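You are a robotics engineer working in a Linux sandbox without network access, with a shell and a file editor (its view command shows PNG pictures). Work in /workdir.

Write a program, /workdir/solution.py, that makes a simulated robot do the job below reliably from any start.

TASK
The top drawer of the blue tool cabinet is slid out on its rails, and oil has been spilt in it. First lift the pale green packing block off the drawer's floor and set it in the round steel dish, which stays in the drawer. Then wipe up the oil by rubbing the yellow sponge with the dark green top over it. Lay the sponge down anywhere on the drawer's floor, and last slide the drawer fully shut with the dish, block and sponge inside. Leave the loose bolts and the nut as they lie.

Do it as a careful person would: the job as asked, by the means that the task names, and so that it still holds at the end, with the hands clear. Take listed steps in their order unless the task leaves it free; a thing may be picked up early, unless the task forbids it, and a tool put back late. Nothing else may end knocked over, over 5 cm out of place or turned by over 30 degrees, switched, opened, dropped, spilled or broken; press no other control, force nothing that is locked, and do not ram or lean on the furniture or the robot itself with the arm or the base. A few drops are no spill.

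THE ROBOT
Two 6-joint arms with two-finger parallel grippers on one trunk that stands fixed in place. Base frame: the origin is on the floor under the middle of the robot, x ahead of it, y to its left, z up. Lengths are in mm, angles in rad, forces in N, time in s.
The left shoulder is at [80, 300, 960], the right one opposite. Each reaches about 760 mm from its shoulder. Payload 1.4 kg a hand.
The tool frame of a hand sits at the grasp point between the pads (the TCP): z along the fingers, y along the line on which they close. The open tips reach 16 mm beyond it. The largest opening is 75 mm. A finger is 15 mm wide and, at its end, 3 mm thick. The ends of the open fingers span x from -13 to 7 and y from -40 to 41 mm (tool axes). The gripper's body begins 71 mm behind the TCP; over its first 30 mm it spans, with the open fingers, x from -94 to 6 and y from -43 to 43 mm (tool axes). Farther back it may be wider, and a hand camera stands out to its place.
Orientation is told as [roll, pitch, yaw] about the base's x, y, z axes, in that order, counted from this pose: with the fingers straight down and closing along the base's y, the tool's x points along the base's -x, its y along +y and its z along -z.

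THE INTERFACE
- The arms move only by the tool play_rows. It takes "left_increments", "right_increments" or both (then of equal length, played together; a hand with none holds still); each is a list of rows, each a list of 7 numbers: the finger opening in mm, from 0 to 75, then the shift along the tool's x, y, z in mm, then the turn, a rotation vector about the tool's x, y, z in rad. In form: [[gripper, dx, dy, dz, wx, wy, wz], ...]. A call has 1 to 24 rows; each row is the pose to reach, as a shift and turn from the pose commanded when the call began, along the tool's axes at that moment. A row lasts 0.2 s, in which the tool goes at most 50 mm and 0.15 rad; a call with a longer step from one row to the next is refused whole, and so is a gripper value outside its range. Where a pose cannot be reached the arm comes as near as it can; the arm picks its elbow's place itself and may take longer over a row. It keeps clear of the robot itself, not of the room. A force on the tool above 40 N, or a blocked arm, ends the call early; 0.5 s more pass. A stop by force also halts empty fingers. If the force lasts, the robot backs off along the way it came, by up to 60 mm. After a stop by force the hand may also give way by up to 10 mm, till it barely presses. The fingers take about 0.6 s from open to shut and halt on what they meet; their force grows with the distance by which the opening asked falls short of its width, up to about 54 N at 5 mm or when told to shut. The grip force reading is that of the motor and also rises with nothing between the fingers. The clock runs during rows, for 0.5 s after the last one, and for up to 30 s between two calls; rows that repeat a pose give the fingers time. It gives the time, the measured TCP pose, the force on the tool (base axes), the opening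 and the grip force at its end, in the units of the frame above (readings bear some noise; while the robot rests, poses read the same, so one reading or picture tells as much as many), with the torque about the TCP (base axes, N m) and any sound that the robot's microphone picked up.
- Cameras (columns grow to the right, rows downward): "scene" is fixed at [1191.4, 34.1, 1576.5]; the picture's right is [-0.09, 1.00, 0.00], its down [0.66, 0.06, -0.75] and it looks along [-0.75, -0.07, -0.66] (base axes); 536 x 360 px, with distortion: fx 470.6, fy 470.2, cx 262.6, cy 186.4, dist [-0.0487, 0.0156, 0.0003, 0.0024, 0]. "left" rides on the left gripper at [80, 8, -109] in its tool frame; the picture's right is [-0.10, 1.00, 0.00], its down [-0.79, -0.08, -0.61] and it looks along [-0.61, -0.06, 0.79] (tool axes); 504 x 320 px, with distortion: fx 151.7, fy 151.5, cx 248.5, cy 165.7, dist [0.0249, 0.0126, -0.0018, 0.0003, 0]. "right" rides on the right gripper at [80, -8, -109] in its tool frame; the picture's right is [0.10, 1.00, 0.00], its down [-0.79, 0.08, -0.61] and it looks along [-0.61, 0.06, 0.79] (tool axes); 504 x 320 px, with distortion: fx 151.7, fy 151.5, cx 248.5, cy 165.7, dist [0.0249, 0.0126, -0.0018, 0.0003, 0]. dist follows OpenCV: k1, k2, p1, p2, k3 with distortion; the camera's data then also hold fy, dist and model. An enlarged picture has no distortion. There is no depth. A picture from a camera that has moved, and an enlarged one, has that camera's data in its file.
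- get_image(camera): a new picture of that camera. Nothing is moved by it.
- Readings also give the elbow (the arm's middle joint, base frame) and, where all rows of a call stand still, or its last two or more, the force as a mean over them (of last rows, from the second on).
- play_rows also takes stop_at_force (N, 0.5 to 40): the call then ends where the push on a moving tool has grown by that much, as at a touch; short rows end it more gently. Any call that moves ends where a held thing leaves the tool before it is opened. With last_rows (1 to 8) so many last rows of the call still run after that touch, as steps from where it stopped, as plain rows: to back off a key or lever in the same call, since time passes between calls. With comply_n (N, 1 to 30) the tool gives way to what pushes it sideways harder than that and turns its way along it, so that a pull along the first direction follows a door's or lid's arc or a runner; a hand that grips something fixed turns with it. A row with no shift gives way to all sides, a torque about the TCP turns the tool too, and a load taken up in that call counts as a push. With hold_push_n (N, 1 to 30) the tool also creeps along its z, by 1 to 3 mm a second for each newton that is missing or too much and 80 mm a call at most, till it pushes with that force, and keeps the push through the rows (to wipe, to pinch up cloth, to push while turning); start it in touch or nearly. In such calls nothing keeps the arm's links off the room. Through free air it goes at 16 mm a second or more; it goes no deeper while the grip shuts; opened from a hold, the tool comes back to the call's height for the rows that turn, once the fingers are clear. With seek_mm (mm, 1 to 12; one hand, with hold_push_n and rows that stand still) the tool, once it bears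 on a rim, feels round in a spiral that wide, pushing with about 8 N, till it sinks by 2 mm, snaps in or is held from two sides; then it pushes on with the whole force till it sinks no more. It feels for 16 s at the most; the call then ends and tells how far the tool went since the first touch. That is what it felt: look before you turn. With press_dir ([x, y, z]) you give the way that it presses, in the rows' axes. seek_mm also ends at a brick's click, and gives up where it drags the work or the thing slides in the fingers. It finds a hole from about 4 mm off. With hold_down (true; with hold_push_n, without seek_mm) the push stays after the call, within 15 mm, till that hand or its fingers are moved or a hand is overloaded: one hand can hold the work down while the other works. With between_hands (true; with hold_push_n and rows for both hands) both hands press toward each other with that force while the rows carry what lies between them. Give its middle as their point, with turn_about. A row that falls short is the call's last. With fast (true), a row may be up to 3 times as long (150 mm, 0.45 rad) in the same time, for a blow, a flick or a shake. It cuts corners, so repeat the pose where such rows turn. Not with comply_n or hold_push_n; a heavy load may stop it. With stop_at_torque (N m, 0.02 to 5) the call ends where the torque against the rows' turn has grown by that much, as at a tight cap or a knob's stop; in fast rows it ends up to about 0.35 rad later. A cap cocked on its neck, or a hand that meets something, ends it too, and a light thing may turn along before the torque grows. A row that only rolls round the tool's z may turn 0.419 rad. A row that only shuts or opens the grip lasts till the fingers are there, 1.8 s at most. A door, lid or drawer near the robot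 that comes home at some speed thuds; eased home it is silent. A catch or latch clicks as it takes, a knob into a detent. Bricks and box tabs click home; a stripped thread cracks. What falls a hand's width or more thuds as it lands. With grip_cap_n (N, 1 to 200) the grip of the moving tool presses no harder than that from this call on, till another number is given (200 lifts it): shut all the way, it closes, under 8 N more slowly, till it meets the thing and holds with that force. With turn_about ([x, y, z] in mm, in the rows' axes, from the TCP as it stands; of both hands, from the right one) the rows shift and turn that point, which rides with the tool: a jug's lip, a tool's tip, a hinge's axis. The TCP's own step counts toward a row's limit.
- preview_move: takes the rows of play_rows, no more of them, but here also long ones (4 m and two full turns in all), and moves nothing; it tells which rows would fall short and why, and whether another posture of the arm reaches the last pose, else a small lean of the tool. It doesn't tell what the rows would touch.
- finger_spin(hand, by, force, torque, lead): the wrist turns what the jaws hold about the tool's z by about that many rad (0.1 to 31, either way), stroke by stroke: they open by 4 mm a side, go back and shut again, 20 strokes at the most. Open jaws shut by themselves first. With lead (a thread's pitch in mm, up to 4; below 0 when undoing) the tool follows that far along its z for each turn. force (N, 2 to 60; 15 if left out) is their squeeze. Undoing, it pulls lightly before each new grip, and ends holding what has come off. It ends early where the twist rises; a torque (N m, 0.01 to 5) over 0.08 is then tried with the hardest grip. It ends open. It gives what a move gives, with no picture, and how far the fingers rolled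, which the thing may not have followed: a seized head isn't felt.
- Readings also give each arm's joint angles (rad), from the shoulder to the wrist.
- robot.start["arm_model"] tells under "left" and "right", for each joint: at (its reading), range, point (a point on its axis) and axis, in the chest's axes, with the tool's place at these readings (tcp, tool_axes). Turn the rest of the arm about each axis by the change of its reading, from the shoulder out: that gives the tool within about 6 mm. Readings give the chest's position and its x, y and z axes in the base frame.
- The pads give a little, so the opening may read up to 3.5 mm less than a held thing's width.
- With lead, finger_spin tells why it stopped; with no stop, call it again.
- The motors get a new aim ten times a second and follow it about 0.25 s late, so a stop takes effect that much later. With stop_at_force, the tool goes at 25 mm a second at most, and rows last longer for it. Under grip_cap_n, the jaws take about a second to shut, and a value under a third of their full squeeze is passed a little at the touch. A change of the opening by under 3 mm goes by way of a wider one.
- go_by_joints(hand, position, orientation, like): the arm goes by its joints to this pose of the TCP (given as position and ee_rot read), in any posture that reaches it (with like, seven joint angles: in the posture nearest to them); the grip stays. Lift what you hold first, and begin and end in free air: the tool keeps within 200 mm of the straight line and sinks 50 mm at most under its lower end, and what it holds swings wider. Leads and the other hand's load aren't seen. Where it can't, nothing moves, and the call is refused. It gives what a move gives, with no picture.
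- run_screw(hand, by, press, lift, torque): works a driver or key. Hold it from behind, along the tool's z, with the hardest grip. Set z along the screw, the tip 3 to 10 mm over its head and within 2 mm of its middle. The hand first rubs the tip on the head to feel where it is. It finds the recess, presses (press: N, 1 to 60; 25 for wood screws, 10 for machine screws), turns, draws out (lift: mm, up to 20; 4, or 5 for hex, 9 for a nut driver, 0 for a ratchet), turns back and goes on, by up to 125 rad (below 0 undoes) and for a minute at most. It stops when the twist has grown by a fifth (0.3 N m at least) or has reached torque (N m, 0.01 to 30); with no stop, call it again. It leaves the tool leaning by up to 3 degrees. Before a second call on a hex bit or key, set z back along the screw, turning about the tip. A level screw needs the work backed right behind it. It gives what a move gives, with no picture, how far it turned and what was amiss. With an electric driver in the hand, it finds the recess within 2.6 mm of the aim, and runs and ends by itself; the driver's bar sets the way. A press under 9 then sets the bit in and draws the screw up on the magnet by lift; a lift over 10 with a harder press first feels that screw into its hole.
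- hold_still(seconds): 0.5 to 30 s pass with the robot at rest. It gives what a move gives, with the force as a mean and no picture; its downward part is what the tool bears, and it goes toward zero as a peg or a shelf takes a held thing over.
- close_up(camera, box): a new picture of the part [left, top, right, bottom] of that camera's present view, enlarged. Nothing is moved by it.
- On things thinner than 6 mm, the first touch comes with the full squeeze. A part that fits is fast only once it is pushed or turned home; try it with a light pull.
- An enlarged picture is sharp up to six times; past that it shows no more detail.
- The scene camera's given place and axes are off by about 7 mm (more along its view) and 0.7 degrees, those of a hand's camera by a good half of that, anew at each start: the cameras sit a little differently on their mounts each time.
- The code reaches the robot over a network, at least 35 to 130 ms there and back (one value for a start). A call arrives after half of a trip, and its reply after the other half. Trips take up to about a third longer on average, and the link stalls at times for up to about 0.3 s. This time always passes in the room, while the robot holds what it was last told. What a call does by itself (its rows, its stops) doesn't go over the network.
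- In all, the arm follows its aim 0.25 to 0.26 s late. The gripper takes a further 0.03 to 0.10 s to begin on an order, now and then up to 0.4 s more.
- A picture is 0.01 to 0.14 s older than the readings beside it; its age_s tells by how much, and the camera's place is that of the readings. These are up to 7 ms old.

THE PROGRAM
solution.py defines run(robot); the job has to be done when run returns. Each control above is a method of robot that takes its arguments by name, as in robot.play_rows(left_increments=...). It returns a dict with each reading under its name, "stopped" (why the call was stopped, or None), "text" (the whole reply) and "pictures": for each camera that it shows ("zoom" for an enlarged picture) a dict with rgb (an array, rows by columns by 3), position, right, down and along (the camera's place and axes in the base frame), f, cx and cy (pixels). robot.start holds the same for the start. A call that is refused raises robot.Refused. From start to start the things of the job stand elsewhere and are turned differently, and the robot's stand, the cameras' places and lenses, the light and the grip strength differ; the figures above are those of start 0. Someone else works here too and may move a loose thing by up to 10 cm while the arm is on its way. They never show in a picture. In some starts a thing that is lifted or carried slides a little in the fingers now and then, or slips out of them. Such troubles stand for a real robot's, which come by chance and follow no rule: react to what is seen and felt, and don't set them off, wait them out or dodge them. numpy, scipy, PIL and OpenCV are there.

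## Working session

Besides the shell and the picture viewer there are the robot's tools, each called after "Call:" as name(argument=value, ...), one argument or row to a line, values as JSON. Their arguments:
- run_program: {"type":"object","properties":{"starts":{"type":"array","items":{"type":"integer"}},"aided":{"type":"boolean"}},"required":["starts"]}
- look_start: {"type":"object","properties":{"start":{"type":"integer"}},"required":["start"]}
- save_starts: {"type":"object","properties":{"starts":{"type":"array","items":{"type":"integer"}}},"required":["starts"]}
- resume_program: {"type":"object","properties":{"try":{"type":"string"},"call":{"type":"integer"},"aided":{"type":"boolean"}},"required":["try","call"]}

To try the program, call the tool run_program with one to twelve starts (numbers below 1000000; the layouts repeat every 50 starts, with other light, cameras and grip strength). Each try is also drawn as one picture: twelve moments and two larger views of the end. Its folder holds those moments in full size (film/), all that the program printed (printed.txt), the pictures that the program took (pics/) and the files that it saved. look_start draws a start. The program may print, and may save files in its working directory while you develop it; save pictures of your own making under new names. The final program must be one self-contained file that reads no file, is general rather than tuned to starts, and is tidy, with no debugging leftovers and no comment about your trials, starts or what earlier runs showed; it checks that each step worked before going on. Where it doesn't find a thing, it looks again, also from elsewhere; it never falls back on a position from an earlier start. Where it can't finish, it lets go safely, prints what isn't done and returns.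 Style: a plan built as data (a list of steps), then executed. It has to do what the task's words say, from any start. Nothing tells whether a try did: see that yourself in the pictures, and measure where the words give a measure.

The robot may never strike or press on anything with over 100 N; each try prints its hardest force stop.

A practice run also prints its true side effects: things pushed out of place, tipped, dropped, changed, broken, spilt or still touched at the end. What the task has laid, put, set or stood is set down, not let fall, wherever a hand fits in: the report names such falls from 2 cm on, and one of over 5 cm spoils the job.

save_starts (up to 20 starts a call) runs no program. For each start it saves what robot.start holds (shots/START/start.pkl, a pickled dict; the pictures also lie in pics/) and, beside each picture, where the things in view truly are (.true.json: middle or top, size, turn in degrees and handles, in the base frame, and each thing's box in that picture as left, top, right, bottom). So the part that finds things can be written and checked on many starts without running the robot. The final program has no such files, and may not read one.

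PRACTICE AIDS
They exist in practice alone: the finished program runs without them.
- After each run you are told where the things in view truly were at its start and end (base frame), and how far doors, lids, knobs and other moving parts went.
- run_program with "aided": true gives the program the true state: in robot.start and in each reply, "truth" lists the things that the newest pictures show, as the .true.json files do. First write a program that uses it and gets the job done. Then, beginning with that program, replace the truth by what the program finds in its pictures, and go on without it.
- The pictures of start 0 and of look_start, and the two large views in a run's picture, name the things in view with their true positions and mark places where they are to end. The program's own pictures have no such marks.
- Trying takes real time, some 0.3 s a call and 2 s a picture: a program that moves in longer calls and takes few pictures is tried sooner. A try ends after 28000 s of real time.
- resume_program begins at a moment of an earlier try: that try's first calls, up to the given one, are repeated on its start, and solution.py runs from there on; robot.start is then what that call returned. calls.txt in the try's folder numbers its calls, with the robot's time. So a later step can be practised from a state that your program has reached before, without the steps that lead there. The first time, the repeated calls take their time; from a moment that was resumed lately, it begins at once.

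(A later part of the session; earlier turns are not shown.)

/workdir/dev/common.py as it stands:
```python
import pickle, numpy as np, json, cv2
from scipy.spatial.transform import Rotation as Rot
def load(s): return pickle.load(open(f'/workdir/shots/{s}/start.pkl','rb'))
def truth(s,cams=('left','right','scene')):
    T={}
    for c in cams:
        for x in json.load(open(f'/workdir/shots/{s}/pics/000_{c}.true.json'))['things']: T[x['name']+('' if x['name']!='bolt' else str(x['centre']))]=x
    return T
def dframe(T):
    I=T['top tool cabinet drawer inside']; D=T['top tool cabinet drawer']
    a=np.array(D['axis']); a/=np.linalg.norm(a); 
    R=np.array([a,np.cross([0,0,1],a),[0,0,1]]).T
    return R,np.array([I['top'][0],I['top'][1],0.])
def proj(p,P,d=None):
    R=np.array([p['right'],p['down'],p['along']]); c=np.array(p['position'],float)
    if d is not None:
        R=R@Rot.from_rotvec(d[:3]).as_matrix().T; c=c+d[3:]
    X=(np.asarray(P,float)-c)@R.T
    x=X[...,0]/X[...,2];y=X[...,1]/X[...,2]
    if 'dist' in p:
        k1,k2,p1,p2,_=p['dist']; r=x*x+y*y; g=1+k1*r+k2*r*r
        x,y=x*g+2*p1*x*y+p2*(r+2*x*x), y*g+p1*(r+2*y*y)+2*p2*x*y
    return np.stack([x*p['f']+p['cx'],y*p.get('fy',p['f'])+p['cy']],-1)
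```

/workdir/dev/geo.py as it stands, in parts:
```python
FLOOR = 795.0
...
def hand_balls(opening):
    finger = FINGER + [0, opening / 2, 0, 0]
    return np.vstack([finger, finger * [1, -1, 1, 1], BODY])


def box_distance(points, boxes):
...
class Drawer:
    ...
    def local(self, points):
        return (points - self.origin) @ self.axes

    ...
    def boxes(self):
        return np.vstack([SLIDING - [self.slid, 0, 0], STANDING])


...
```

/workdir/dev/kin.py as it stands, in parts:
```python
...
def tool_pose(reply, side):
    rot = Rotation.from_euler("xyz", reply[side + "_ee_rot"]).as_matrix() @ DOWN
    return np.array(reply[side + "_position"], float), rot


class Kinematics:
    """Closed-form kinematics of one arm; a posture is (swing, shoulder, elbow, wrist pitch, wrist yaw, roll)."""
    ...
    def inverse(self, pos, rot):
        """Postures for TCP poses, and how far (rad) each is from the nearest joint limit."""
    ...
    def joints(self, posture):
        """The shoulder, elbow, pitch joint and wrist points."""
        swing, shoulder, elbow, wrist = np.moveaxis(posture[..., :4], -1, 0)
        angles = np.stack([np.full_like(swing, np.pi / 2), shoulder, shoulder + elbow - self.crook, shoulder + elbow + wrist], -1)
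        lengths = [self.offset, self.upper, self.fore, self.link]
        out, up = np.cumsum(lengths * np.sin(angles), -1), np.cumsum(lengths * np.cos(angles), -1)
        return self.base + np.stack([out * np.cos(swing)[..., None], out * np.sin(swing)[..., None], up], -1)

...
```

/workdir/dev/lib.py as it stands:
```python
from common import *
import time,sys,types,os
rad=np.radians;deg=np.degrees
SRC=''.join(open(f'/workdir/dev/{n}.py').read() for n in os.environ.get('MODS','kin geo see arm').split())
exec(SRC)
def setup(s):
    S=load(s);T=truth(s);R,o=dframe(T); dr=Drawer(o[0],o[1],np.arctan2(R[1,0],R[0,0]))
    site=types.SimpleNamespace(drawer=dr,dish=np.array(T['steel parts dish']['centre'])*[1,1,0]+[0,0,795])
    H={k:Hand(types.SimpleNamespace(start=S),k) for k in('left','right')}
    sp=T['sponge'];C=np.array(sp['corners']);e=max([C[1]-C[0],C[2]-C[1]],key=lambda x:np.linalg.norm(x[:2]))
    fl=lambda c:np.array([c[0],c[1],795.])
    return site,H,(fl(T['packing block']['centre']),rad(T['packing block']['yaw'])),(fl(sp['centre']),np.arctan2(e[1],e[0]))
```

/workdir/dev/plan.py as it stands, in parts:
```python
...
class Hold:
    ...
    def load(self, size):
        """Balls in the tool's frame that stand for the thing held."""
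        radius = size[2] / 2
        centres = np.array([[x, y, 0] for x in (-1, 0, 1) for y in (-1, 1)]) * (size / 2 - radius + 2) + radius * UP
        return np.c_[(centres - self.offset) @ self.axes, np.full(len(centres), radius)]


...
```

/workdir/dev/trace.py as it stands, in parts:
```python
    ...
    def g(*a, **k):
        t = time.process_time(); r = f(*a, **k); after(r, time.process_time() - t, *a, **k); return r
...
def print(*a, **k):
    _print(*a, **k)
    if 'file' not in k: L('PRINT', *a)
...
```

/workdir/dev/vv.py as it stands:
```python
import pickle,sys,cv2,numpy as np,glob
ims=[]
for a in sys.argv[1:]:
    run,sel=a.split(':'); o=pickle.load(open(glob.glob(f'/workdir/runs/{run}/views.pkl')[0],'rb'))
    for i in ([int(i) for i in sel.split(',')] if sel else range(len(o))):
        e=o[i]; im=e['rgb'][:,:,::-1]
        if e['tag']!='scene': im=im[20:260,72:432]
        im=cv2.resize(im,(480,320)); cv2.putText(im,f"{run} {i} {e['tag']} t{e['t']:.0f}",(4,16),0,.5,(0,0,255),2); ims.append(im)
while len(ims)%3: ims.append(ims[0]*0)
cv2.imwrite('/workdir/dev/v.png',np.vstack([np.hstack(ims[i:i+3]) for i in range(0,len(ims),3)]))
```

```bash
cd /workdir/runs; grep -E "view|find|PRINT" 018_start4/log.txt | sed -n '38,52p' | cut -c1-110; echo == 17; grep -n -E "" 018_start17/log.txt | sed -n '/plan_pinch/,/PRINT/p' | cut -d: -f2- | grep -v -E "register|view" | cut -c1-110 | head -40; echo == 12; grep -E -B3 "PRINT|plan_wipe|plan_lay" 018_start12/log.txt | sed -n '/^\[1[7-9][0-9]\|^\[[2-9][0-9][0-9]/p' | grep -v -E "register|view" | cut -c1-110 | head -50; sed -n '/^\[12[1-9]\|^\[13[0-6]/p' 018_start12/log.txt | cut -c1-100
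```

```text
[126]  view 14 left
[126]  find block None
[126] PRINT Trying to set the packing block in the dish: the hand's camera doesn't show the block
[134]  view 15 scene
[134]  find dish [111, -229, 0]
[134]  find block ([107, -3, 0], 30, [0, 0], 0.0, 1.0)
[134]  find sponge ([72, 115, 0], 80, [0, 0], -0.0, 1.0)
[144]  view 16 left
[144]  find block None
[144] PRINT Trying to set the packing block in the dish: the hand's camera doesn't show the block
[153]  view 17 scene
[153]  find dish [111, -228, 0]
[153]  find block ([107, -3, 0], 29, [0, 0], 0.0, 1.0)
[153]  find sponge ([72, 114, 0], 80, [0, 0], -0.0, 1.0)
[162]  view 18 left
== 17
[120] plan_pinch 1.2s right [37, 24, 20] tilt 42 roll 1 skew 47 75.0 ease 15.0
[131]    play r 24   [71, 160, 93] err [4, 1, 8] w 75.0 F [1, -1, 1] 
[132]    play r 2   [65, 162, 84] err [-2, 2, -1] w 75.0 F [-15, -7, -1] 
[132]  find sponge ([41, 205, 0], 73, [2, 0], -1.3, 1.0)
[133]    play r 3   [61, 167, 71] err [0, 0, -1] w 75.0 F [-2, -1, 1] 
[135]    play r 3   [59, 167, 55] err [0, -2, -6] w 75.0 F [3, 2, -1] 
[136]    play r 2   [57, 168, 64] err [-2, -1, 4] w 75.0 F [0, 0, 1] 
[136]    play r 1   [61, 167, 51] err [2, -2, -10] w 75.0 F [-3, -1, 0] 
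[138]    play r 3   [60, 168, 56] err [1, 0, -5] w 75.0 F [-2, -1, 0] 
[139]    play r 2   [60, 167, 57] err [1, -1, -3] w 75.0 F [4, 1, -2] 
[139]  find sponge ([37, 222, 0], 75, [2, 0], 3.8, 0.98)
[140]    play r 4   [64, 160, 79] err [3, -9, 19] w 75.0 F [-2, -1, 2] 
[141]    play r 5   [65, 161, 71] err [4, -8, 11] w 75.0 F [-2, 0, 1] 
[142]    play r 3   [64, 162, 69] err [4, -7, 9] w 75.0 F [-2, 0, 2] 
[143]    play r 3   [65, 163, 64] err [5, -6, 4] w 75.0 F [-1, 0, 1] 
[144]    play r 2   [65, 163, 64] err [5, -6, 4] w 75.0 F [-2, 0, 1] 
[144]  find sponge ([52, 209, 0], 75, [2, 0], 0.0, 0.93)
[145]    play r 2   [62, 169, 61] err [2, 1, 0] w 75.0 F [-2, 1, 2] 
[146]    play r 1   [62, 169, 61] err [2, 1, 1] w 75.0 F [-1, 0, 1] 
[146]    play r 1   [63, 169, 60] err [2, 0, 0] w 75.0 F [1, 0, 1] 
[147]    play r 1   [62, 170, 60] err [2, 1, 0] w 75.0 F [2, 1, 0] 
[148]    play r 1   [62, 169, 57] err [1, 0, -3] w 75.0 F [3, 1, -1] 
[148]  find sponge ([39, 213, 0], 76, [3, 0], 2.1, 0.96)
[149]    play r 8   [68, 167, 51] err [7, -2, 30] w 75.0 F [4, 1, 0] 
[151]    play r 7 push  [67, 170, 34] err [-1, 3, -18] w 75.0 F [6, 3, 2] 
[153]    play r 7 push  [65, 170, 28] err [-1, 0, -6] w 75.0 F [3, 2, 4] 
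[158]    play r 6  {'grip_cap_n': 8} [63, 172, 31] err [-2, 2, 3] w 40.6 F [0, 1, 4] 
[159]    play r 2   [63, 170, 35] err [0, -2, -6] w 35.5 F [7, 4, 2] 
[160]    play r 1   [65, 171, 38] err [1, -1, -3] w 35.5 F [-10, -4, 3] 
[160] plan_lay 3.5s [53, 4, 20] tilt 42 roll 1 ease 15.0
[167]    play r 16   [51, 17, 37] err [-2, 13, 3] w 23.2 F [10, 6, 2] 
[169]    play r 3   [59, -9, 29] err [6, -13, -5] w 8.2 F [8, 6, 0] the right arm stopped: stopped in row 3 (r
[169] PRINT Trying to wipe up the oil and lay the sponge down: the right arm stopped: stopped in row 3 (right 
== 12
[200]    play r 3   [57, 232, 54] err [12, 8, -10] w 74.9 F [5, 3, -1] 
[200]  find sponge None
[200] PRINT Trying to wipe up the oil and lay the sponge down: the hand's camera doesn't show the sponge
[230]    play r 1   [42, 221, 29] err [-4, -1, 6] w 74.9 F [-3, -3, -1] 
[231]    play r 2   [52, 227, 21] err [7, 5, -3] w 74.9 F [7, 4, -3] 
[235]    play r 6  {'grip_cap_n': 10} [49, 226, 30] err [-3, -1, 10] w 42.6 F [-7, -4, 0] 
[235] plan_wipe 61 ease 13.4
[254]    play r 2   [49, -50, 33] err [2, 0, 6] w 42.9 F [2, 2, 3] 
[256]    play r 7 push  [48, -51, 29] err [-1, -1, -3] w 42.9 F [4, 2, 4] 
[265]    play r 60 push  [40, 15, 30] err [-47, 64, 1] w 42.9 F [4, 1, 1] the right arm stopped: stopped in ro
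[265] PRINT Trying to wipe up the oil and lay the sponge down: the right arm stopped: stopped in row 20 (right
[303]    play r 3   [7, 44, 31] err [3, 3, -14] w 44.9 F [-6, -4, -1] 
[304]    play r 3   [6, 42, 34] err [3, 2, -12] w 44.9 F [2, 0, -1] 
[305]    play r 2   [3, 41, 46] err [0, 1, 1] w 44.9 F [-1, 0, 0] 
[305] plan_wipe 53 ease -145.8
[305] PRINT Trying to wipe up the oil and lay the sponge down: the hand has no room over the oil
[350]    play r 3   [7, 41, 31] err [3, 2, -16] w 44.2 F [-1, 0, -1] 
[352]    play r 3   [7, 41, 37] err [4, 3, -10] w 44.2 F [1, 1, -2] 
[353]    play r 2   [4, 39, 47] err [1, 0, 1] w 44.2 F [4, 2, -1] 
[353] plan_wipe 57 ease 5.7
[358]    play r 1   [53, -58, 30] err [-1, 0, 0] w 44.6 F [10, 8, -1] 
[360]    play r 7 push  [49, -62, 27] err [-3, -4, -3] w 44.6 F [5, 4, 2] 
[363]    play r 45 push  [40, 41, 27] err [-30, 99, 0] w 44.6 F [3, 1, 1] the right arm stopped: stopped in ro
[363] PRINT Trying to wipe up the oil and lay the sponge down: the right arm stopped: stopped in row 12 (right
[427]    play l 7 push  [24, -2, 22] err [-4, 0, -16] w 74.9 F [2, -1, 0] 
[429]    play l 7 push  [23, -1, 19] err [-1, 1, -3] w 74.6 F [9, -2, 4] 
[434]    play l 6  {'grip_cap_n': 8} [28, -3, 17] err [4, -2, -2] w 15.5 F [-11, 3, 0] the left arm stopped: s
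[434] PRINT Trying to wipe up the oil and lay the sponge down: the left arm stopped: stopped in row 4 (left ha
[484]    play l 4   [-13, 23, 90] err [3, -1, -3] w 74.9 F [8, -4, 0] 
[484]  find sponge None
[484] PRINT Trying to wipe up the oil and lay the sponge down: the hand's camera doesn't show the sponge
[513]    play l 20   [345, -282, 256] err [7, -4, 25] w 74.9 F [3, 0, 4] 
[513]  find sponge ([-19, 11, 0], 10, [-4, 1], 1.4, 0.33)
[513]  oil 258 ([4, -70], [52, -38]) [[-84, -105, 35], [-58, -73, 17], [-80, 44, 11], [-76, 209, 29]]
[513] PRINT Not done: wipe up the oil and lay the sponge down; slide the drawer shut
[121]    play l 2   [119, 36, 62] err [-1, 0, 0] w 37.0 F [2, -1, -1] 
[121] plan_block_place 0.3s [96, -224, 34] tilt 7 roll -2 ease 15.0
[123]    play l 21   [103, -21, 62] err [8, 202, -16] w 17.2 F [-6, 4, -1] the left arm stopped: sto
[123] PRINT Trying to set the packing block in the dish: the left arm stopped: stopped in row 7 (lef
[125]    play l 7 push  [105, -22, 32] err [1, 0, -30] w 0.3 F [10, -3, 0] 
[127]    play l 7 push  [104, -22, 31] err [0, 0, -1] w 0.3 F [11, -4, 5] 
[129]    play l 6  {'grip_cap_n': 200} [104, -22, 33] err [0, 0, 2] w 55.8 F [-8, 4, 1] 
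[132]    play l 8   [102, -21, 81] err [-3, 1, -2] w 55.8 F [-9, 4, -2] 
[136]    play l 19   [327, -288, 235] err [0, 2, 0] w 55.8 F [-1, 1, 4] 
[136]  view 15 scene
[136]  slid 0.0
[136]  find dish [94, -214, 0]
[136]  find block ([83, -30, 0], -81, [0, 0], -0.0, 1.0)
[136]  find sponge ([37, 241, 0], -61, [0, 0], -0.0, 0.91)
[136] plan_block_hold 1.2s left [2, 0, 18] tilt 4 roll 1 skew 1 56.0 ease 15.0
```

View /workdir/runs/018_start12/film.png

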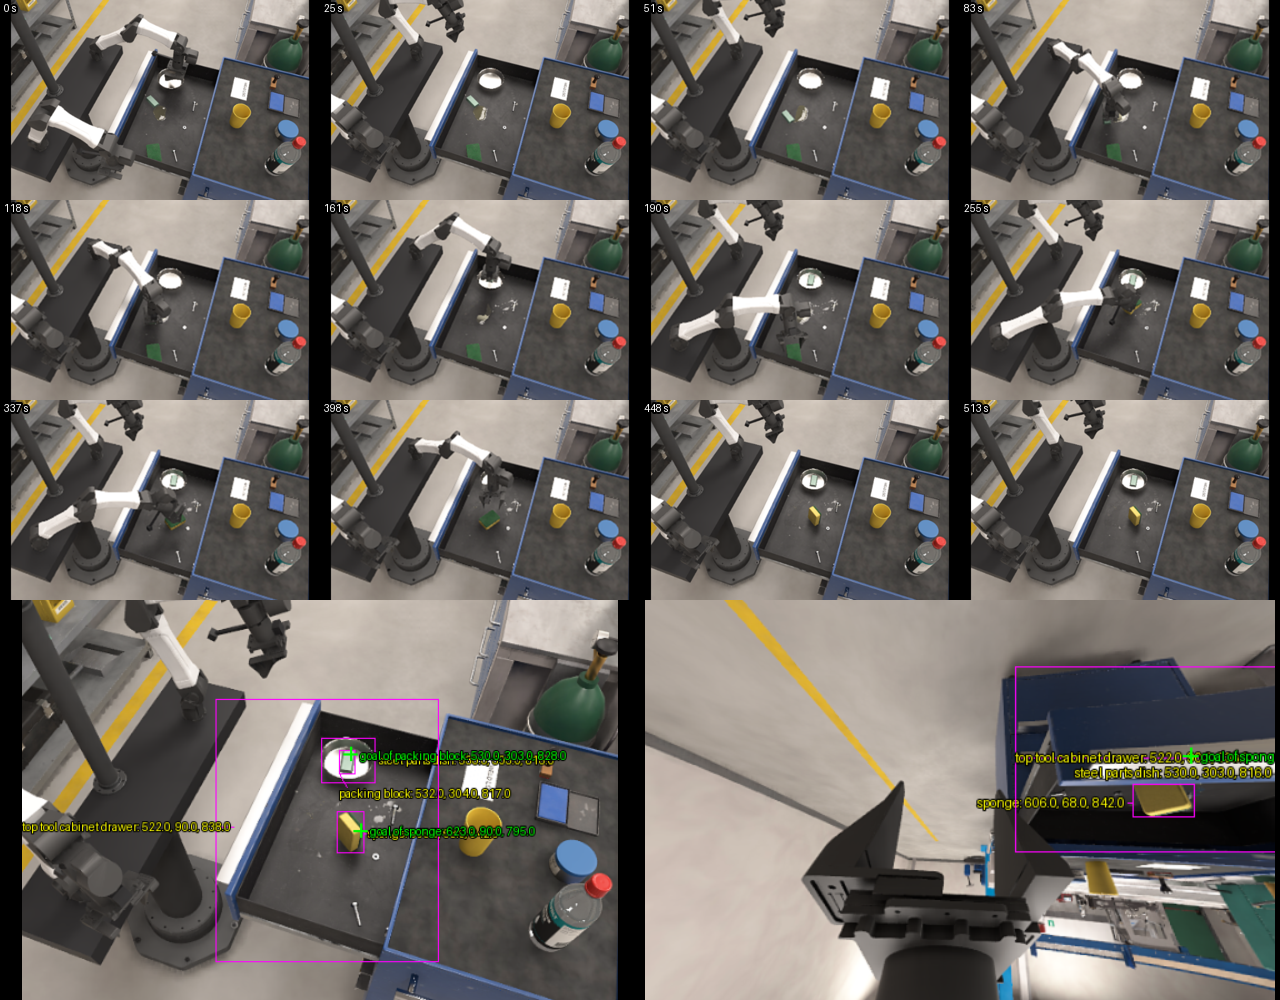

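```bash
cd /workdir/dev; cat > m1.py <<'E'
from lib import *
run=sys.argv[1]; s=int(run.split('start')[1]); M=pickle.load(open(f'../runs/{run}/moves.pkl','rb')); S=load(s%50)
side=sys.argv[2]; k=Kinematics(S,side); p,r=tool_pose(S,side); cp,cr=p.copy(),r.copy(); n=0; lo,hi=int(sys.argv[3]),int(sys.argv[4])
for m in M:
    if m['side']!=side: continue
    b,br=m['before']; Rr=br if m['R'] is None else np.asarray(m['R']).reshape(-1,3,3)[-1]
    q0=k.inverse(cp,cr)[0]
    cp=cp+cr@(br.T@(m['P'][-1]-b)); cr=cr@br.T@Rr
    if m['err']: cp,cr=m['after']
    qc,room=k.inverse(cp,cr); qm=k.inverse(*m['after'])[0]
    t=[l for l in m['text'].split('\n') if l.startswith('t:')][0]
    if lo<=float(t[2:])<=hi: print(t,len(m['P']),'P' if m['push'] else ' ','dq',np.round(deg(qc-q0),1),'cmd-meas',np.round(deg(qc-qm),1),np.round(cp-m['after'][0]).astype(int),'room',round(deg(room)),np.round(m['force']).astype(int))
    if len(sys.argv)>5 and float(t[2:])>=float(sys.argv[5]) and not n: n=1; print(m['text'])
E
python - <<'E'
import numpy as np
E
PYTHONWARNINGS=ignore python -c "
import numpy as np; np.set_printoptions(suppress=True,linewidth=200)
import sys; sys.argv=['m1','018_start17','right','125','152','148.5']; exec(open('m1.py').read())"; python vv.py 018_start4:14,16 018_start12:15,20,22,23
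```

```text
t: 131.0 24   dq [ 40.8  89.7 -78.9 -17.4 -24.6  32.2] cmd-meas [ 0.2  2.1 -2.2  0.9  0.   0.4] [ 1  3 -9] room 7 [ 1 -1  1]
t: 132.0 2   dq [ 0.2  3.3 -4.9  2.1 -0.2  0.4] cmd-meas [ 0.4  1.1 -0.7  0.6  0.1  0.3] [-3  4 -8] room 2 [-15  -7  -1]
t: 133.4 3   dq [  0.3   9.6 -16.8   7.3   0.2  -0.4] cmd-meas [0.3 0.7 0.  0.2 0.2 0.1] [-3  3 -8] room -15 [-2 -1  1]
t: 134.7 3   dq [-0.   0.3  1.9 -2.3  0.1 -0.3] cmd-meas [ 0.2  2.5 -4.9  2.8  0.2 -0.1] [-2  2 -2] room -12 [ 3  2 -1]
t: 135.7 2   dq [-0.1  0.3 -1.9  1.1  0.  -0.2] cmd-meas [ 0.1  2.4 -4.2  2.7  0.3 -0.3] [-2  1 -5] room -15 [0 0 1]
t: 136.4 1   dq [-0.1  0.3  0.   0.2  0.  -0.1] cmd-meas [ 0.   1.5 -4.2  2.5  0.2 -0.2] [0 1 5] room -15 [-3 -1  0]
t: 137.6 3   dq [-0.1 -0.9  0.  -0.2 -0.1  0.1] cmd-meas [ 0.1  1.  -4.1  2.5  0.2 -0.1] [ 1  2 10] room -15 [-2 -1  0]
t: 138.6 2   dq [ 0.  -0.5  0.   0.   0.   0.1] cmd-meas [-0.   0.6 -3.7  2.1  0.3 -0.1] [ 2  2 13] room -15 [ 4  1 -2]
t: 139.7 4   dq [-1.1  0.4  0.  -2.1  2.1 -2.8] cmd-meas [-0.9  3.1 -5.   2.   2.  -2.3] [11 -2 -5] room -18 [-2 -1  2]
t: 140.9 5   dq [-0.8  1.9  0.  -0.7  1.6 -2.2] cmd-meas [-1.6  3.5 -3.5  0.7  3.1 -3.5] [ 19  -5 -16] room -22 [-2  0  1]
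t: 141.8 3   dq [-0.7  1.1  0.  -0.5  1.1 -1.2] cmd-meas [-2.1  4.9 -4.5  1.2  3.6 -4.3] [ 27  -6 -25] room -26 [-2  0  2]
t: 142.8 3   dq [-0.4  0.9  0.  -0.   0.4 -0.8] cmd-meas [-2.4  5.2 -4.2  1.1  4.  -5. ] [ 34  -7 -29] room -30 [-1  0  1]
t: 143.6 2   dq [-0.3  0.4  0.   0.   0.5 -0.7] cmd-meas [-2.7  5.6 -4.1  1.1  4.5 -5.6] [ 41  -7 -33] room -34 [-2  0  1]
t: 144.7 2   dq [-0.5  0.3  0.   0.   0.7 -1. ] cmd-meas [-2.5  5.  -2.8  0.7  4.1 -5.2] [ 42  -5 -33] room -35 [-2  1  2]
t: 145.5 1   dq [ 0.2  0.   0.   0.2 -0.3  0.4] cmd-meas [-2.3  4.9 -2.4  0.6  3.8 -4.9] [ 42  -3 -34] room -36 [-1  0  1]
t: 146.2 1   dq [ 0.2  0.1  0.   0.1 -0.3  0.4] cmd-meas [-2.2  3.7  0.  -0.5  3.5 -4.6] [ 43  -2 -34] room -37 [1 0 1]
t: 147.0 1   dq [ 0.2  0.   0.   0.1 -0.3  0.3] cmd-meas [-1.9  5.2 -3.   1.2  3.1 -4.2] [ 44   0 -34] room -38 [2 1 0]
t: 147.9 1   dq [ 0.2  0.   0.   0.2 -0.4  0.3] cmd-meas [-1.9  5.4 -4.2  2.2  3.1 -4. ] [ 45   1 -31] room -39 [ 3  1 -1]
t: 149.2 8   dq [-0.   3.9  0.  -4.   0.4 -0.3] cmd-meas [-1.9  9.2 -5.7 -0.1  3.5 -4.3] [ 49   4 -61] room -39 [4 1 0]
t: 149.2
left_position: [274.9, 364.8, 1035.2]
left_ee_rot: [-0.011, -0.497, 0.312]
left_force: [0.9, 0.2, 1.3]
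left_moment: [-0.02, 0.07, 0.0]
left_width: 52.2
left_finger_force: 0.0
left_joint angles: [-0.298, -0.447, 0.0, 1.979, 1.112, 1.566, 0.012]
left_elbow: [-30.1, 272.1, 1198.0]
right_position: [665.1, -93.1, 841.9]
right_ee_rot: [0.032, -0.738, -0.25]
right_force: [4.4, 1.2, 0.2]
right_moment: [-0.07, 0.08, -0.01]
right_width: 75.0
right_finger_force: 0.0
right_joint angles: [0.398, 1.344, 0.0, 0.333, 0.822, 1.96, 0.503]
right_elbow: [315.9, -192.9, 1020.1]
right hand out of reach, approached as far as the arm can: row 3 (row 3: the arm is stretched; short by 5.0 mm and 0.0 rad)
right joints allow a turn about the tool's z of: [1.571, 0.0]
chest position: [-0.1, -0.2, 959.9]
chest axes: [[1.0, 0.0, 0.0], [0.0, 1.0, 0.0], [0.0, 0.0, 1.0]]
t: 151.2 7 P dq [0. 0. 0. 0. 0. 0.] cmd-meas [ -1.8  10.5 -12.8   6.1   4.   -4.2] [ 46   5 -43] room -39 [6 3 2]
```

View /workdir/dev/v.png

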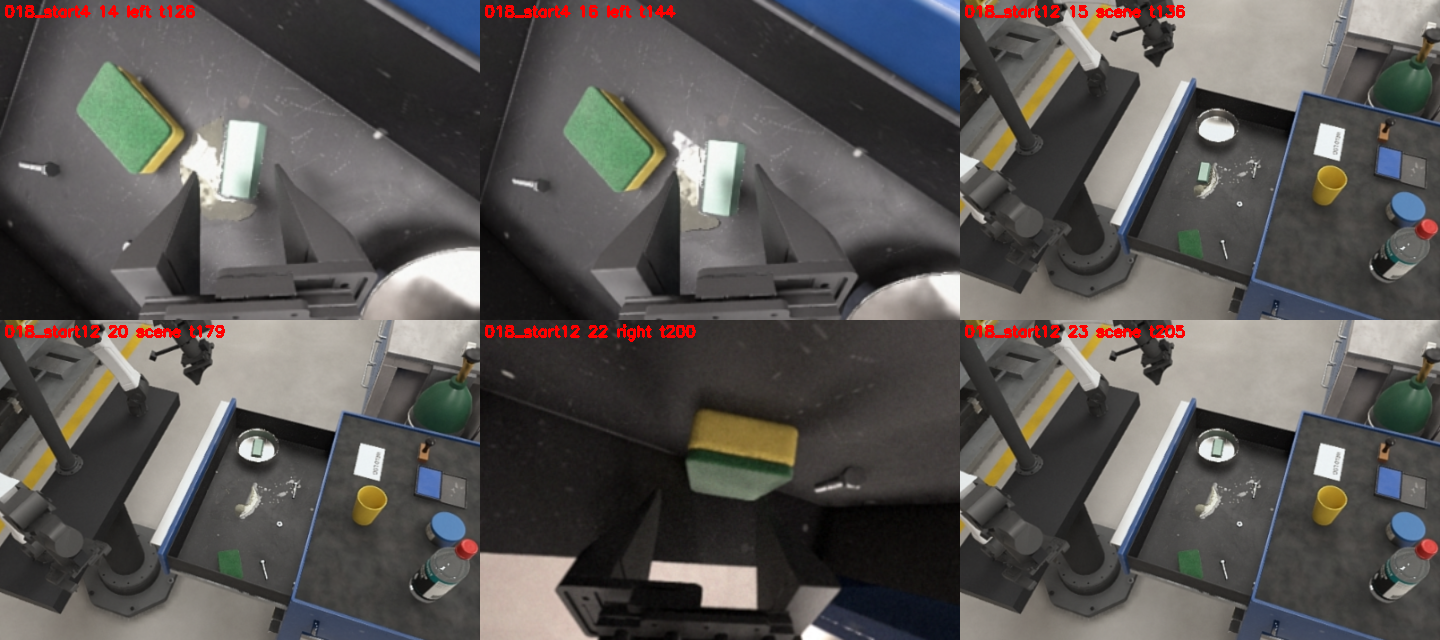

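```bash
cd /workdir/dev; sed -i '1a np.set_printoptions(suppress=True,linewidth=200)' m1.py; python m1.py 018_start24 left 0 47; python m1.py 018_start24 right 0 86;  python m1.py 018_start12 right 0 232 | tail -22
```

```text
t: 3.3 8   dq [ 0.  -3.2 -8.4 11.5  0.   0. ] cmd-meas [-0.  -0.4 -0.6  0.2 -0.   0. ] [2 0 4] room 21 [ 1  0 -2]
t: 5.4 7   dq [ 17.2 -30.5   4.   -2.2   0.3  -0.3] cmd-meas [ 0.3  0.  -0.2  0.  -0.4 -0. ] [0 0 1] room 23 [3 1 3]
t: 8.5 12   dq [  0.3   0.3   0.2 -63.    0.   -0.3] cmd-meas [ 0.1 -0.1  0.1 -1.   0.1 -0.2] [0 1 4] room 46 [1 0 0]
t: 11.6 12   dq [-0.4 -0.1  0.3 62.   0.1  0.1] cmd-meas [ 0.3 -0.1  0.3  0.7 -0.2  0.4] [-4  0 -2] room 24 [1 2 2]
t: 30.9 22   dq [-53.   65.2 -31.6 -35.6 -27.5  13.1] cmd-meas [-0.1  0.9 -0.9 -0.4 -0.7  0.3] [ 2 -5 -2] room 55 [-1  1  0]
t: 32.0 3   dq [ 0.3  1.5 -2.6  0.5 -0.2  1. ] cmd-meas [-0.   0.5 -0.2 -0.  -0.4  0.5] [ 0 -1 -3] room 52 [-6  4  0]
t: 32.8 1   dq [ 0.1 -0.4  0.7  0.3  0.3  0.2] cmd-meas [-0.   0.1  0.1  0.3 -0.1  0.1] [-2  1 -2] room 53 [ 3 -3  1]
t: 34.3 4   dq [-2.3 -4.4  9.7 -6.5  2.1 -3.7] cmd-meas [-0.2 -1.   0.5 -0.5  0.4 -0.3] [ 0 -1  6] room 60 [ 6 -3  0]
t: 35.3 2   dq [-0.2 -1.   0.4 -0.8  0.5 -0.4] cmd-meas [-0.2 -0.9  0.2 -0.2  0.3 -0.3] [ 0 -2  6] room 61 [ 5 -3 -2]
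t: 36.4 3   dq [-0.   1.2  0.8 -2.  -0.1 -0. ] cmd-meas [-0.2  0.2  0.3 -0.3  0.2 -0.2] [-2  0 -3] room 61 [1 0 3]
t: 37.6 3   dq [ 0.   1.1  0.2 -0.  -0.1  0.1] cmd-meas [-0.2  0.7 -0.   0.1  0.1 -0.1] [-2  0 -6] room 61 [0 0 2]
t: 38.7 2   dq [-0.4  1.  -0.6  0.   0.  -0.2] cmd-meas [-0.4  0.6 -0.6  0.2  0.1 -0.1] [-1 -3 -2] room 61 [-4  4  1]
t: 39.6 2   dq [-0.2 -0.1 -0.6  0.1  0.   0. ] cmd-meas [-0.3  0.4 -0.3  0.   0.1 -0. ] [-2 -2 -2] room 61 [-7  5 -1]
t: 41.3 5   dq [-0.   2.2  1.4 -3.6 -0.1  0.2] cmd-meas [-0.2  0.6  0.5 -0.8  0.  -0.1] [-2 -1 -7] room 61 [0 1 3]
t: 43.3 7 P dq [0. 0. 0. 0. 0. 0.] cmd-meas [-0.2 -0.5 -0.5  1.7 -0.  -0. ] [-3  0  4] room 61 [-2  2  5]
t: 45.2 7 P dq [ 0.  0.  0.  0. -0.  0.] cmd-meas [-0.2 -0.6 -0.5  2.2 -0.   0. ] [-4  1  5] room 61 [-1  2  5]
t: 13.7 8   dq [ 0.  -3.2 -8.4 11.5 -0.  -0. ] cmd-meas [-0.1 -0.4 -0.6  0.2  0.  -0.1] [2 0 4] room 21 [-2  0 -2]
t: 15.8 7   dq [-17.7 -30.3   3.7  -1.9  -0.1   0.2] cmd-meas [-0.1 -0.2  0.3 -0.4 -0.   0.2] [ 0  0 -1] room 23 [0 3 0]
t: 18.8 12   dq [  0.1   0.1   0.8 -63.4  -0.4   0.2] cmd-meas [-0.  -0.1  0.1 -0.4 -0.3 -0.1] [-1 -1  1] room 46 [ 3 -1  3]
t: 21.9 12   dq [ 0.1  0.1 -0.2 63.  -0.1  0.1] cmd-meas [-0.1  0.1 -0.1  0.4  0.4 -0.2] [-1  1 -1] room 23 [ 1 -1  2]
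t: 74.6 28   dq [ 55.6  82.6 -67.6  21.2  -0.7 -81. ] cmd-meas [ 0.6 -0.3  1.4 -0.7  0.1 -0.2] [-5  3 -3] room 2 [-6 -5  0]
t: 76.1 4   dq [ 1.9 -3.4 10.4 -6.7 -0.3  0.7] cmd-meas [ 0.4 -1.3  0.8 -0.4  0.2  0.1] [-2  3  6] room 9 [2 2 0]
t: 77.0 2   dq [-0.2 -1.1 -0.2  0.1  0.1  0.3] cmd-meas [ 0.3 -1.8  0.7 -0.5  0.3  0.3] [ 0  4 10] room 8 [ 0  0 -1]
t: 78.1 2   dq [-0.1 -0.   1.6 -2.4  0.1  0.2] cmd-meas [ 0.3 -1.3  1.1 -0.5  0.4  0.3] [-2  2  5] room 11 [2 2 0]
t: 79.1 2   dq [-0.1  0.5  0.4  0.   0.1 -0.1] cmd-meas [ 0.2 -0.8  0.8 -0.1  0.5  0.1] [-4  1  2] room 11 [5 4 1]
t: 79.8 1   dq [-0.   0.5 -0.2  0.4  0.1 -0.2] cmd-meas [ 0.2 -0.3  0.4 -0.   0.6 -0.2] [-3  2  0] room 10 [0 0 0]
t: 81.5 5   dq [-0.   1.5  2.8 -4.2  0.2  0.6] cmd-meas [ 0.1  0.3  0.9 -0.4  0.7  0.2] [-5  0 -6] room 15 [0 0 0]
t: 83.5 7 P dq [-0. -0.  0.  0. -0.  0.] cmd-meas [ 0.1 -0.6 -0.1  1.7  0.7  0.2] [-6 -1  6] room 15 [2 3 5]
t: 85.4 7 P dq [ 0.  0. -0.  0. -0. -0.] cmd-meas [ 0.1 -0.6 -0.1  1.9  0.7  0.1] [-6 -2  6] room 15 [2 2 5]
t: 197.4 3   dq [-0.   0.7  0.   0.9  0.3  0.8] cmd-meas [  0.1   8.  -13.3  25.7   1.5   5.9] [57 35 28] room -83 [-7 -5 -1]
t: 198.4 3   dq [-0.   1.   0.   1.4  0.3  0.9] cmd-meas [ -0.    9.2 -13.9  27.5   1.9   6.8] [65 39 24] room -92 [-5 -4  0]
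t: 199.2 3   dq [-0.1  0.9  0.   1.5  0.3  0.9] cmd-meas [ -0.    9.1 -11.8  29.7   2.2   8.3] [67 41 18] room -101 [-6 -5 -2]
t: 200.2 3   dq [-0.   1.   0.   3.1  0.6  1.4] cmd-meas [  0.    9.4 -13.4  31.5   2.8   9.7] [78 48 28] room -109 [ 5  3 -1]
t: 205.0 20   dq [-13.6 -42.7   0.    8.5  24.2 -71.1] cmd-meas [ 31.1  62.  -96.2  58.8 -19.2  34.7] [131 120 126] room -41 [ 3 -1  4]
t: 215.2 20   dq [ 13.1  40.    0.  -13.5 -25.6  63. ] cmd-meas [  0.3  14.9 -19.9  33.3   1.2  11.2] [89 53 10] room -112 [7 5 2]
t: 216.2 2   dq [ 0.   0.6  0.   0.8 -0.1  0.6] cmd-meas [  0.3  14.2 -19.7  33.1   1.4  11. ] [89 52 14] room -111 [5 2 1]
t: 217.7 3   dq [0.8 1.5 0.  5.  1.3 9.6] cmd-meas [  0.1  10.9 -14.6  32.3   2.6  10.6] [82 52 23] room -113 [-8 -7 -1]
t: 218.5 4   dq [-0.1  0.1  0.   1.2  0.2  0.1] cmd-meas [  0.   11.2 -14.4  33.8   2.8  10.7] [95 58 25] room -126 [-2 -2 -1]
t: 219.3 3   dq [-0.1  0.3  0.   1.6  0.3  0.1] cmd-meas [ -0.1  11.5 -14.3  35.3   3.1  10.7] [108  64  28] room -138 [-2 -2 -1]
t: 220.1 3   dq [-0.1  0.4  0.   1.5  0.3  0. ] cmd-meas [ -0.2  11.1 -11.3  37.    3.4  10.7] [112  66  23] room -151 [-7 -6 -2]
t: 221.1 3   dq [-0.   1.6  0.   2.6  0.6 -0.2] cmd-meas [ -0.2  12.7 -14.2  39.5   4.   11. ] [118  71  25] room -157 [-4 -3  0]
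t: 221.9 3   dq [-0.1  0.7  0.   0.7  0.2  0.5] cmd-meas [ -0.3  13.3 -12.4  40.4   4.2  11.5] [123  73  13] room -167 [-7 -4  0]
t: 222.7 2   dq [-0.1  1.2  0.   1.9  0.5  0.3] cmd-meas [ -0.3  14.5 -13.4  42.3   4.7  11.9] [128  76  10] room -174 [ 4  1 -1]
t: 223.5 2   dq [-0.1  0.9  0.   1.2  0.3  0.4] cmd-meas [ -0.4  15.4 -13.5  43.6   5.   12.3] [135  79   4] room -183 [2 0 0]
t: 224.3 2   dq [-0.1  0.9  0.   1.2  0.3  0.4] cmd-meas [ -0.5  16.3 -13.7  44.8   5.4  12.8] [142  83  -2] room -192 [-2 -2 -1]
t: 226.9 9   dq [ 0.   3.   0.  -1.4  0.3 -0.2] cmd-meas [-0.5 11.4 -7.2 44.8  5.9 13.2] [114  70   0] room -179 [-4 -4  0]
t: 227.8 1   dq [-0.1  0.3  0.   1.1  0.4  0.3] cmd-meas [-0.5 11.  -6.5 46.8  6.4 13.6] [108  67   2] room -180 [-3 -3 -2]
t: 228.8 2   dq [-0.   0.1  0.   2.1  0.6  0.2] cmd-meas [-0.5 11.2 -7.1 46.9  7.1 13.4] [112  72   8] room -182 [7 3 0]
t: 229.6 1   dq [-0.  -0.   0.  -0.1  0.3  0.1] cmd-meas [-0.5 11.5 -8.  47.3  7.3 13.7] [116  74   8] room -185 [ 3  2 -1]
t: 230.4 1   dq [-0.  -0.   0.  -0.   0.3  0.2] cmd-meas [-0.6 11.7 -6.3 47.6  7.5 13.9] [114  73   0] room -189 [-3 -3 -1]
t: 231.4 2   dq [ 0.1  0.5  0.   1.3  0.5 -0.1] cmd-meas [ -0.5  13.1 -10.1  48.7   8.1  13.8] [118  78   6] room -188 [ 7  4 -3]
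```

```bash
cd /workdir/dev; sed -n '/^\[18[0-9]\|^\[19[0-9]\|^\[20[0-5]/p' ../runs/018_start12/log.txt | grep -v view | cut -c1-100; python - <<'E'
import pickle
M=pickle.load(open('../runs/018_start12/moves.pkl','rb'))
import collections,re
C=collections.Counter()
for r in ('018_start12','018_start17','018_start24','018_start4'):
  for m in pickle.load(open(f'../runs/{r}/moves.pkl','rb')):
    for l in m['text'].split('\n'):
        if not re.match(r'(t:|left_|right_|chest|(left|right) joints allow)',l): C[re.sub(r'-?\d+\.?\d*','#',l)[:230]]+=1
for k,v in C.most_common(14): print(v,k)
E
python m1.py 018_start12 right 180 198 | cut -c1-140
```

```text
[190]    play r 19   [46, 236, 93] err [-1, 0, 3] w 74.9 F [1, 0, 2] 
[190]  find sponge ([35, 241, 0], -68, [-3, 4], -0.9, 1.0)
[190]  register right [2.2, 0.4, 0.9] [2.2, 0.4, 0.9]
[192]    play r 4   [56, 229, 66] err [-4, -2, -6] w 74.9 F [4, 1, 0] 
[192]    play r 4   [56, 229, 66] err [11, 6, -11] w 74.9 F [3, 1, 0] 
[193]    play r 4   [56, 229, 66] err [11, 6, -11] w 74.9 F [2, 0, 1] 
[194]    play r 4   [53, 228, 70] err [9, 5, -7] w 74.9 F [-5, -4, -2] 
[195]    play r 3   [53, 228, 70] err [9, 4, -7] w 74.9 F [-4, -4, -2] 
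[196]    play r 3   [49, 226, 72] err [4, 3, -4] w 74.9 F [-4, -3, -1] 
[197]    play r 3   [55, 230, 64] err [11, 7, -1] w 74.9 F [5, 3, 0] 
[197]    play r 3   [53, 229, 67] err [9, 6, 2] w 74.9 F [-7, -5, -1] 
[198]    play r 3   [53, 228, 67] err [9, 5, 2] w 74.9 F [-5, -4, 0] 
[199]    play r 3   [47, 226, 67] err [2, 2, 2] w 74.9 F [-6, -5, -2] 
[200]    play r 3   [57, 232, 54] err [12, 8, -10] w 74.9 F [5, 3, -1] 
[200]  find sponge None
[200] PRINT Trying to wipe up the oil and lay the sponge down: the hand's camera doesn't show the sp
[205]    play r 20   [338, 453, 249] err [0, 1, 14] w 74.9 F [3, -1, 4] 
[205]  slid 0.0
[205]  find dish [91, -214, 0]
[205]  find block ([94, -229, 0], -76, [0, 0], 0.0, 1.0)
[205]  find block ([91, -218, 0], -75, [0, 0], 0.0, 1.0)
[205]  find sponge ([37, 241, 0], -61, [0, 0], -0.0, 0.91)
[205]  oil 1422 ([21, -78], [93, 64]) [[-68, -104, 34], [-41, -70, 16], [-63, 45, 11], [-60, 209, 29
[205] plan_sponge_hold 4.3s right [21, 0, 24] tilt 47 roll 1 skew 0 75.0 ease 13.4
103 stops so far: #, the hardest at # N
20 right hand out of reach, approached as far as the arm can: row # (row #: joint # at its end (# is at the shoulder); short by # mm and # rad)
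13 left hand out of reach, approached as far as the arm can: row # (row #: the arm can't take that pose from this posture; short by # mm and # rad)
9 right hand out of reach, approached as far as the arm can: row # (row #: the arm is stretched; short by # mm and # rad)
8 left hand out of reach, approached as far as the arm can: row # (row #: joint # at its end (# is at the shoulder); short by # mm and # rad)
7 stopped in row # (left hand): the held thing left the tool; the commanded pose is now the measured one
5 right hand out of reach, approached as far as the arm can: row # (row #: the arm can't take that pose from this posture; short by # mm and # rad)
2 stopped in row # (right hand): the force on the tool passed its limit at # N (the readings are from after the stop); the commanded pose is now the measured one
1 stopped in row # (right hand): the held thing left the tool; the commanded pose is now the measured one
1 heard: click
t: 189.9 19   dq [ 44.4  88.1 -77.9  15.7 -46.5  87.2] cmd-meas [ 0.4  0.4  0.5  0.4 -0.2  0.6] [-4  2 -6] room 7 [1 0 2]
t: 191.6 4   dq [  1.3  11.6 -18.1  15.4  -0.4  11.4] cmd-meas [  0.4   5.  -10.1   8.4  -0.    1.3] [-8  0  1] room -10 [4 1 0]
t: 192.3 4   dq [-0.   1.8 -4.8  4.9  0.1  0.7] cmd-meas [  0.4   6.7 -14.4  13.    0.1   2. ] [ 3  6 11] room -24 [3 1 0]
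t: 193.2 4   dq [-0.  -0.4  0.   2.3  0.1  0.6] cmd-meas [  0.4   6.3 -14.6  15.4   0.3   2.5] [15 12 21] room -34 [2 0 1]
t: 194.0 4   dq [-0.1 -0.3  0.   2.2  0.2  0.6] cmd-meas [  0.3   5.8 -13.3  17.3   0.5   3. ] [25 17 26] room -45 [-5 -4 -2]
t: 194.8 3   dq [-0.1  0.1  0.   2.5  0.2  0.5] cmd-meas [  0.2   5.9 -13.2  19.7   0.7   3.5] [34 22 31] room -55 [-4 -4 -2]
t: 195.6 3   dq [-0.1  0.2  0.   2.4  0.3  0.4] cmd-meas [  0.1   6.1 -12.5  22.9   1.    4. ] [40 25 34] room -66 [-4 -3 -1]
t: 196.6 3   dq [-0.1  1.5  0.   2.4  0.3  0.5] cmd-meas [  0.1   6.9 -13.3  24.3   1.3   4.9] [49 30 34] room -74 [5 3 0]
t: 197.4 3   dq [-0.   0.7  0.   0.9  0.3  0.8] cmd-meas [  0.1   8.  -13.3  25.7   1.5   5.9] [57 35 28] room -83 [-7 -5 -1]
```

```bash
cd /workdir/dev; cat > m2.py <<'E'
from lib import *
np.set_printoptions(suppress=True,linewidth=200)
run=sys.argv[1]; s=int(run.split('start')[1]); M=pickle.load(open(f'../runs/{run}/moves.pkl','rb')); site,H,_,_=setup(s%50); d=site.drawer
for i,m in enumerate(M):
    if 'force on the tool passed' in m['text']:
        h=H[m['side']]
        for tag,(p,r) in(('before',m['before']),('after',m['after'])):
            q,room=h.kin.inverse(p,r); J=h.kin.joints(q); t=np.linspace(0,1,11)[:,None]
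            print(tag,d.local(p).round(),deg(q).round(),'room',round(deg(room)),'forearm',box_distance(d.local(J[2]+t*(J[1]-J[2])),d.boxes()).round(),'wrist',box_distance(d.local(J[3:]),d.boxes()).round())
            B=hand_balls(43); g=box_distance(d.local(p+B[:,:3]@r.T),d.boxes())-B[:,3]; print('   hand',g.min().round(),B[g.argmin()],'lowest',((p+B[:,:3]@r.T)[:,2]-B[:,3]-FLOOR).round()[:13])
        P=m['P']; R=np.broadcast_to(m['R'],(len(P),3,3)); print('   path room',deg(h.kin.inverse(P,R)[1]).round()[::2]); print([l for l in m['text'].split('\n') if 'reach' in l or 'stopped' in l])
E
python m2.py 018_start12; ls ../runs/018_start12/film; cp ../runs/018_start12/film/$(ls ../runs/018_start12/film | sed -n 8p) v.png
```

```text
before [ 44. -45. 823.] [ 37.  73.  36.  26.  18. -16.] room 8 forearm [111. 101.  95.  93.  94.  97. 103. 112. 118. 127. 139.] wrist [117.]
   hand 66.0 [  86.    0. -120.   21.] lowest [ 14.  22.  22.  37.  34.  58.  45.  62.  81.  58.  78. 101. 127.]
after [ 36.  20. 824.] [ 32.  57.  71.   2.  20. -19.] room 43 forearm [ 90.  89.  93. 102. 112. 125. 140. 155. 170. 186. 203.] wrist [106.]
   hand 68.0 [  86.    0. -120.   21.] lowest [ 14.  23.  21.  37.  31.  57.  41.  60.  81.  53.  74.  98. 126.]
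   path room [ 5. 23. 34. 42. 42. 34. 23.  5. 24. 35. 44. 50. 44. 35. 24. 24. 36. 45. 52. 52. 45. 36. 24. 36. 46. 53. 60. 53. 46. 36.]
['stopped in row 20 (right hand): the force on the tool passed its limit at 40 N (the readings are from after the stop); the commanded pose is now the measured one']
before [ 43. -71. 823.] [ 41.  74.  34.  22.   9. -15.] room 6 forearm [ 92.  86.  83.  84.  87.  92. 101. 107. 115. 126. 139.] wrist [97.]
   hand 57.0 [  86.    0. -120.   21.] lowest [ 11.  19.  19.  34.  30.  54.  40.  57.  77.  52.  72.  95. 122.]
after [ 32.  32. 822.] [ 32.  55.  73.   2.  16. -21.] room 45 forearm [ 90.  90.  95. 105. 116. 129. 144. 160. 175. 191. 208.] wrist [102.]
   hand 68.0 [  86.    0. -120.   21.] lowest [ 10.  19.  18.  34.  28.  54.  38.  56.  77.  50.  70.  94. 122.]
   path room [ 4. 26. 39. 49. 49. 39. 26.  4. 22. 37. 47. 55. 47. 37. 22. 17. 34. 45. 54. 54. 45. 34. 17.]
['stopped in row 12 (right hand): the force on the tool passed its limit at 40 N (the readings are from after the stop); the commanded pose is now the measured one']
00_0s.png
01_25s.png
02_51s.png
03_83s.png
04_118s.png
05_161s.png
06_190s.png
07_255s.png
08_337s.png
09_398s.png
10_448s.png
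11_513s.png
```

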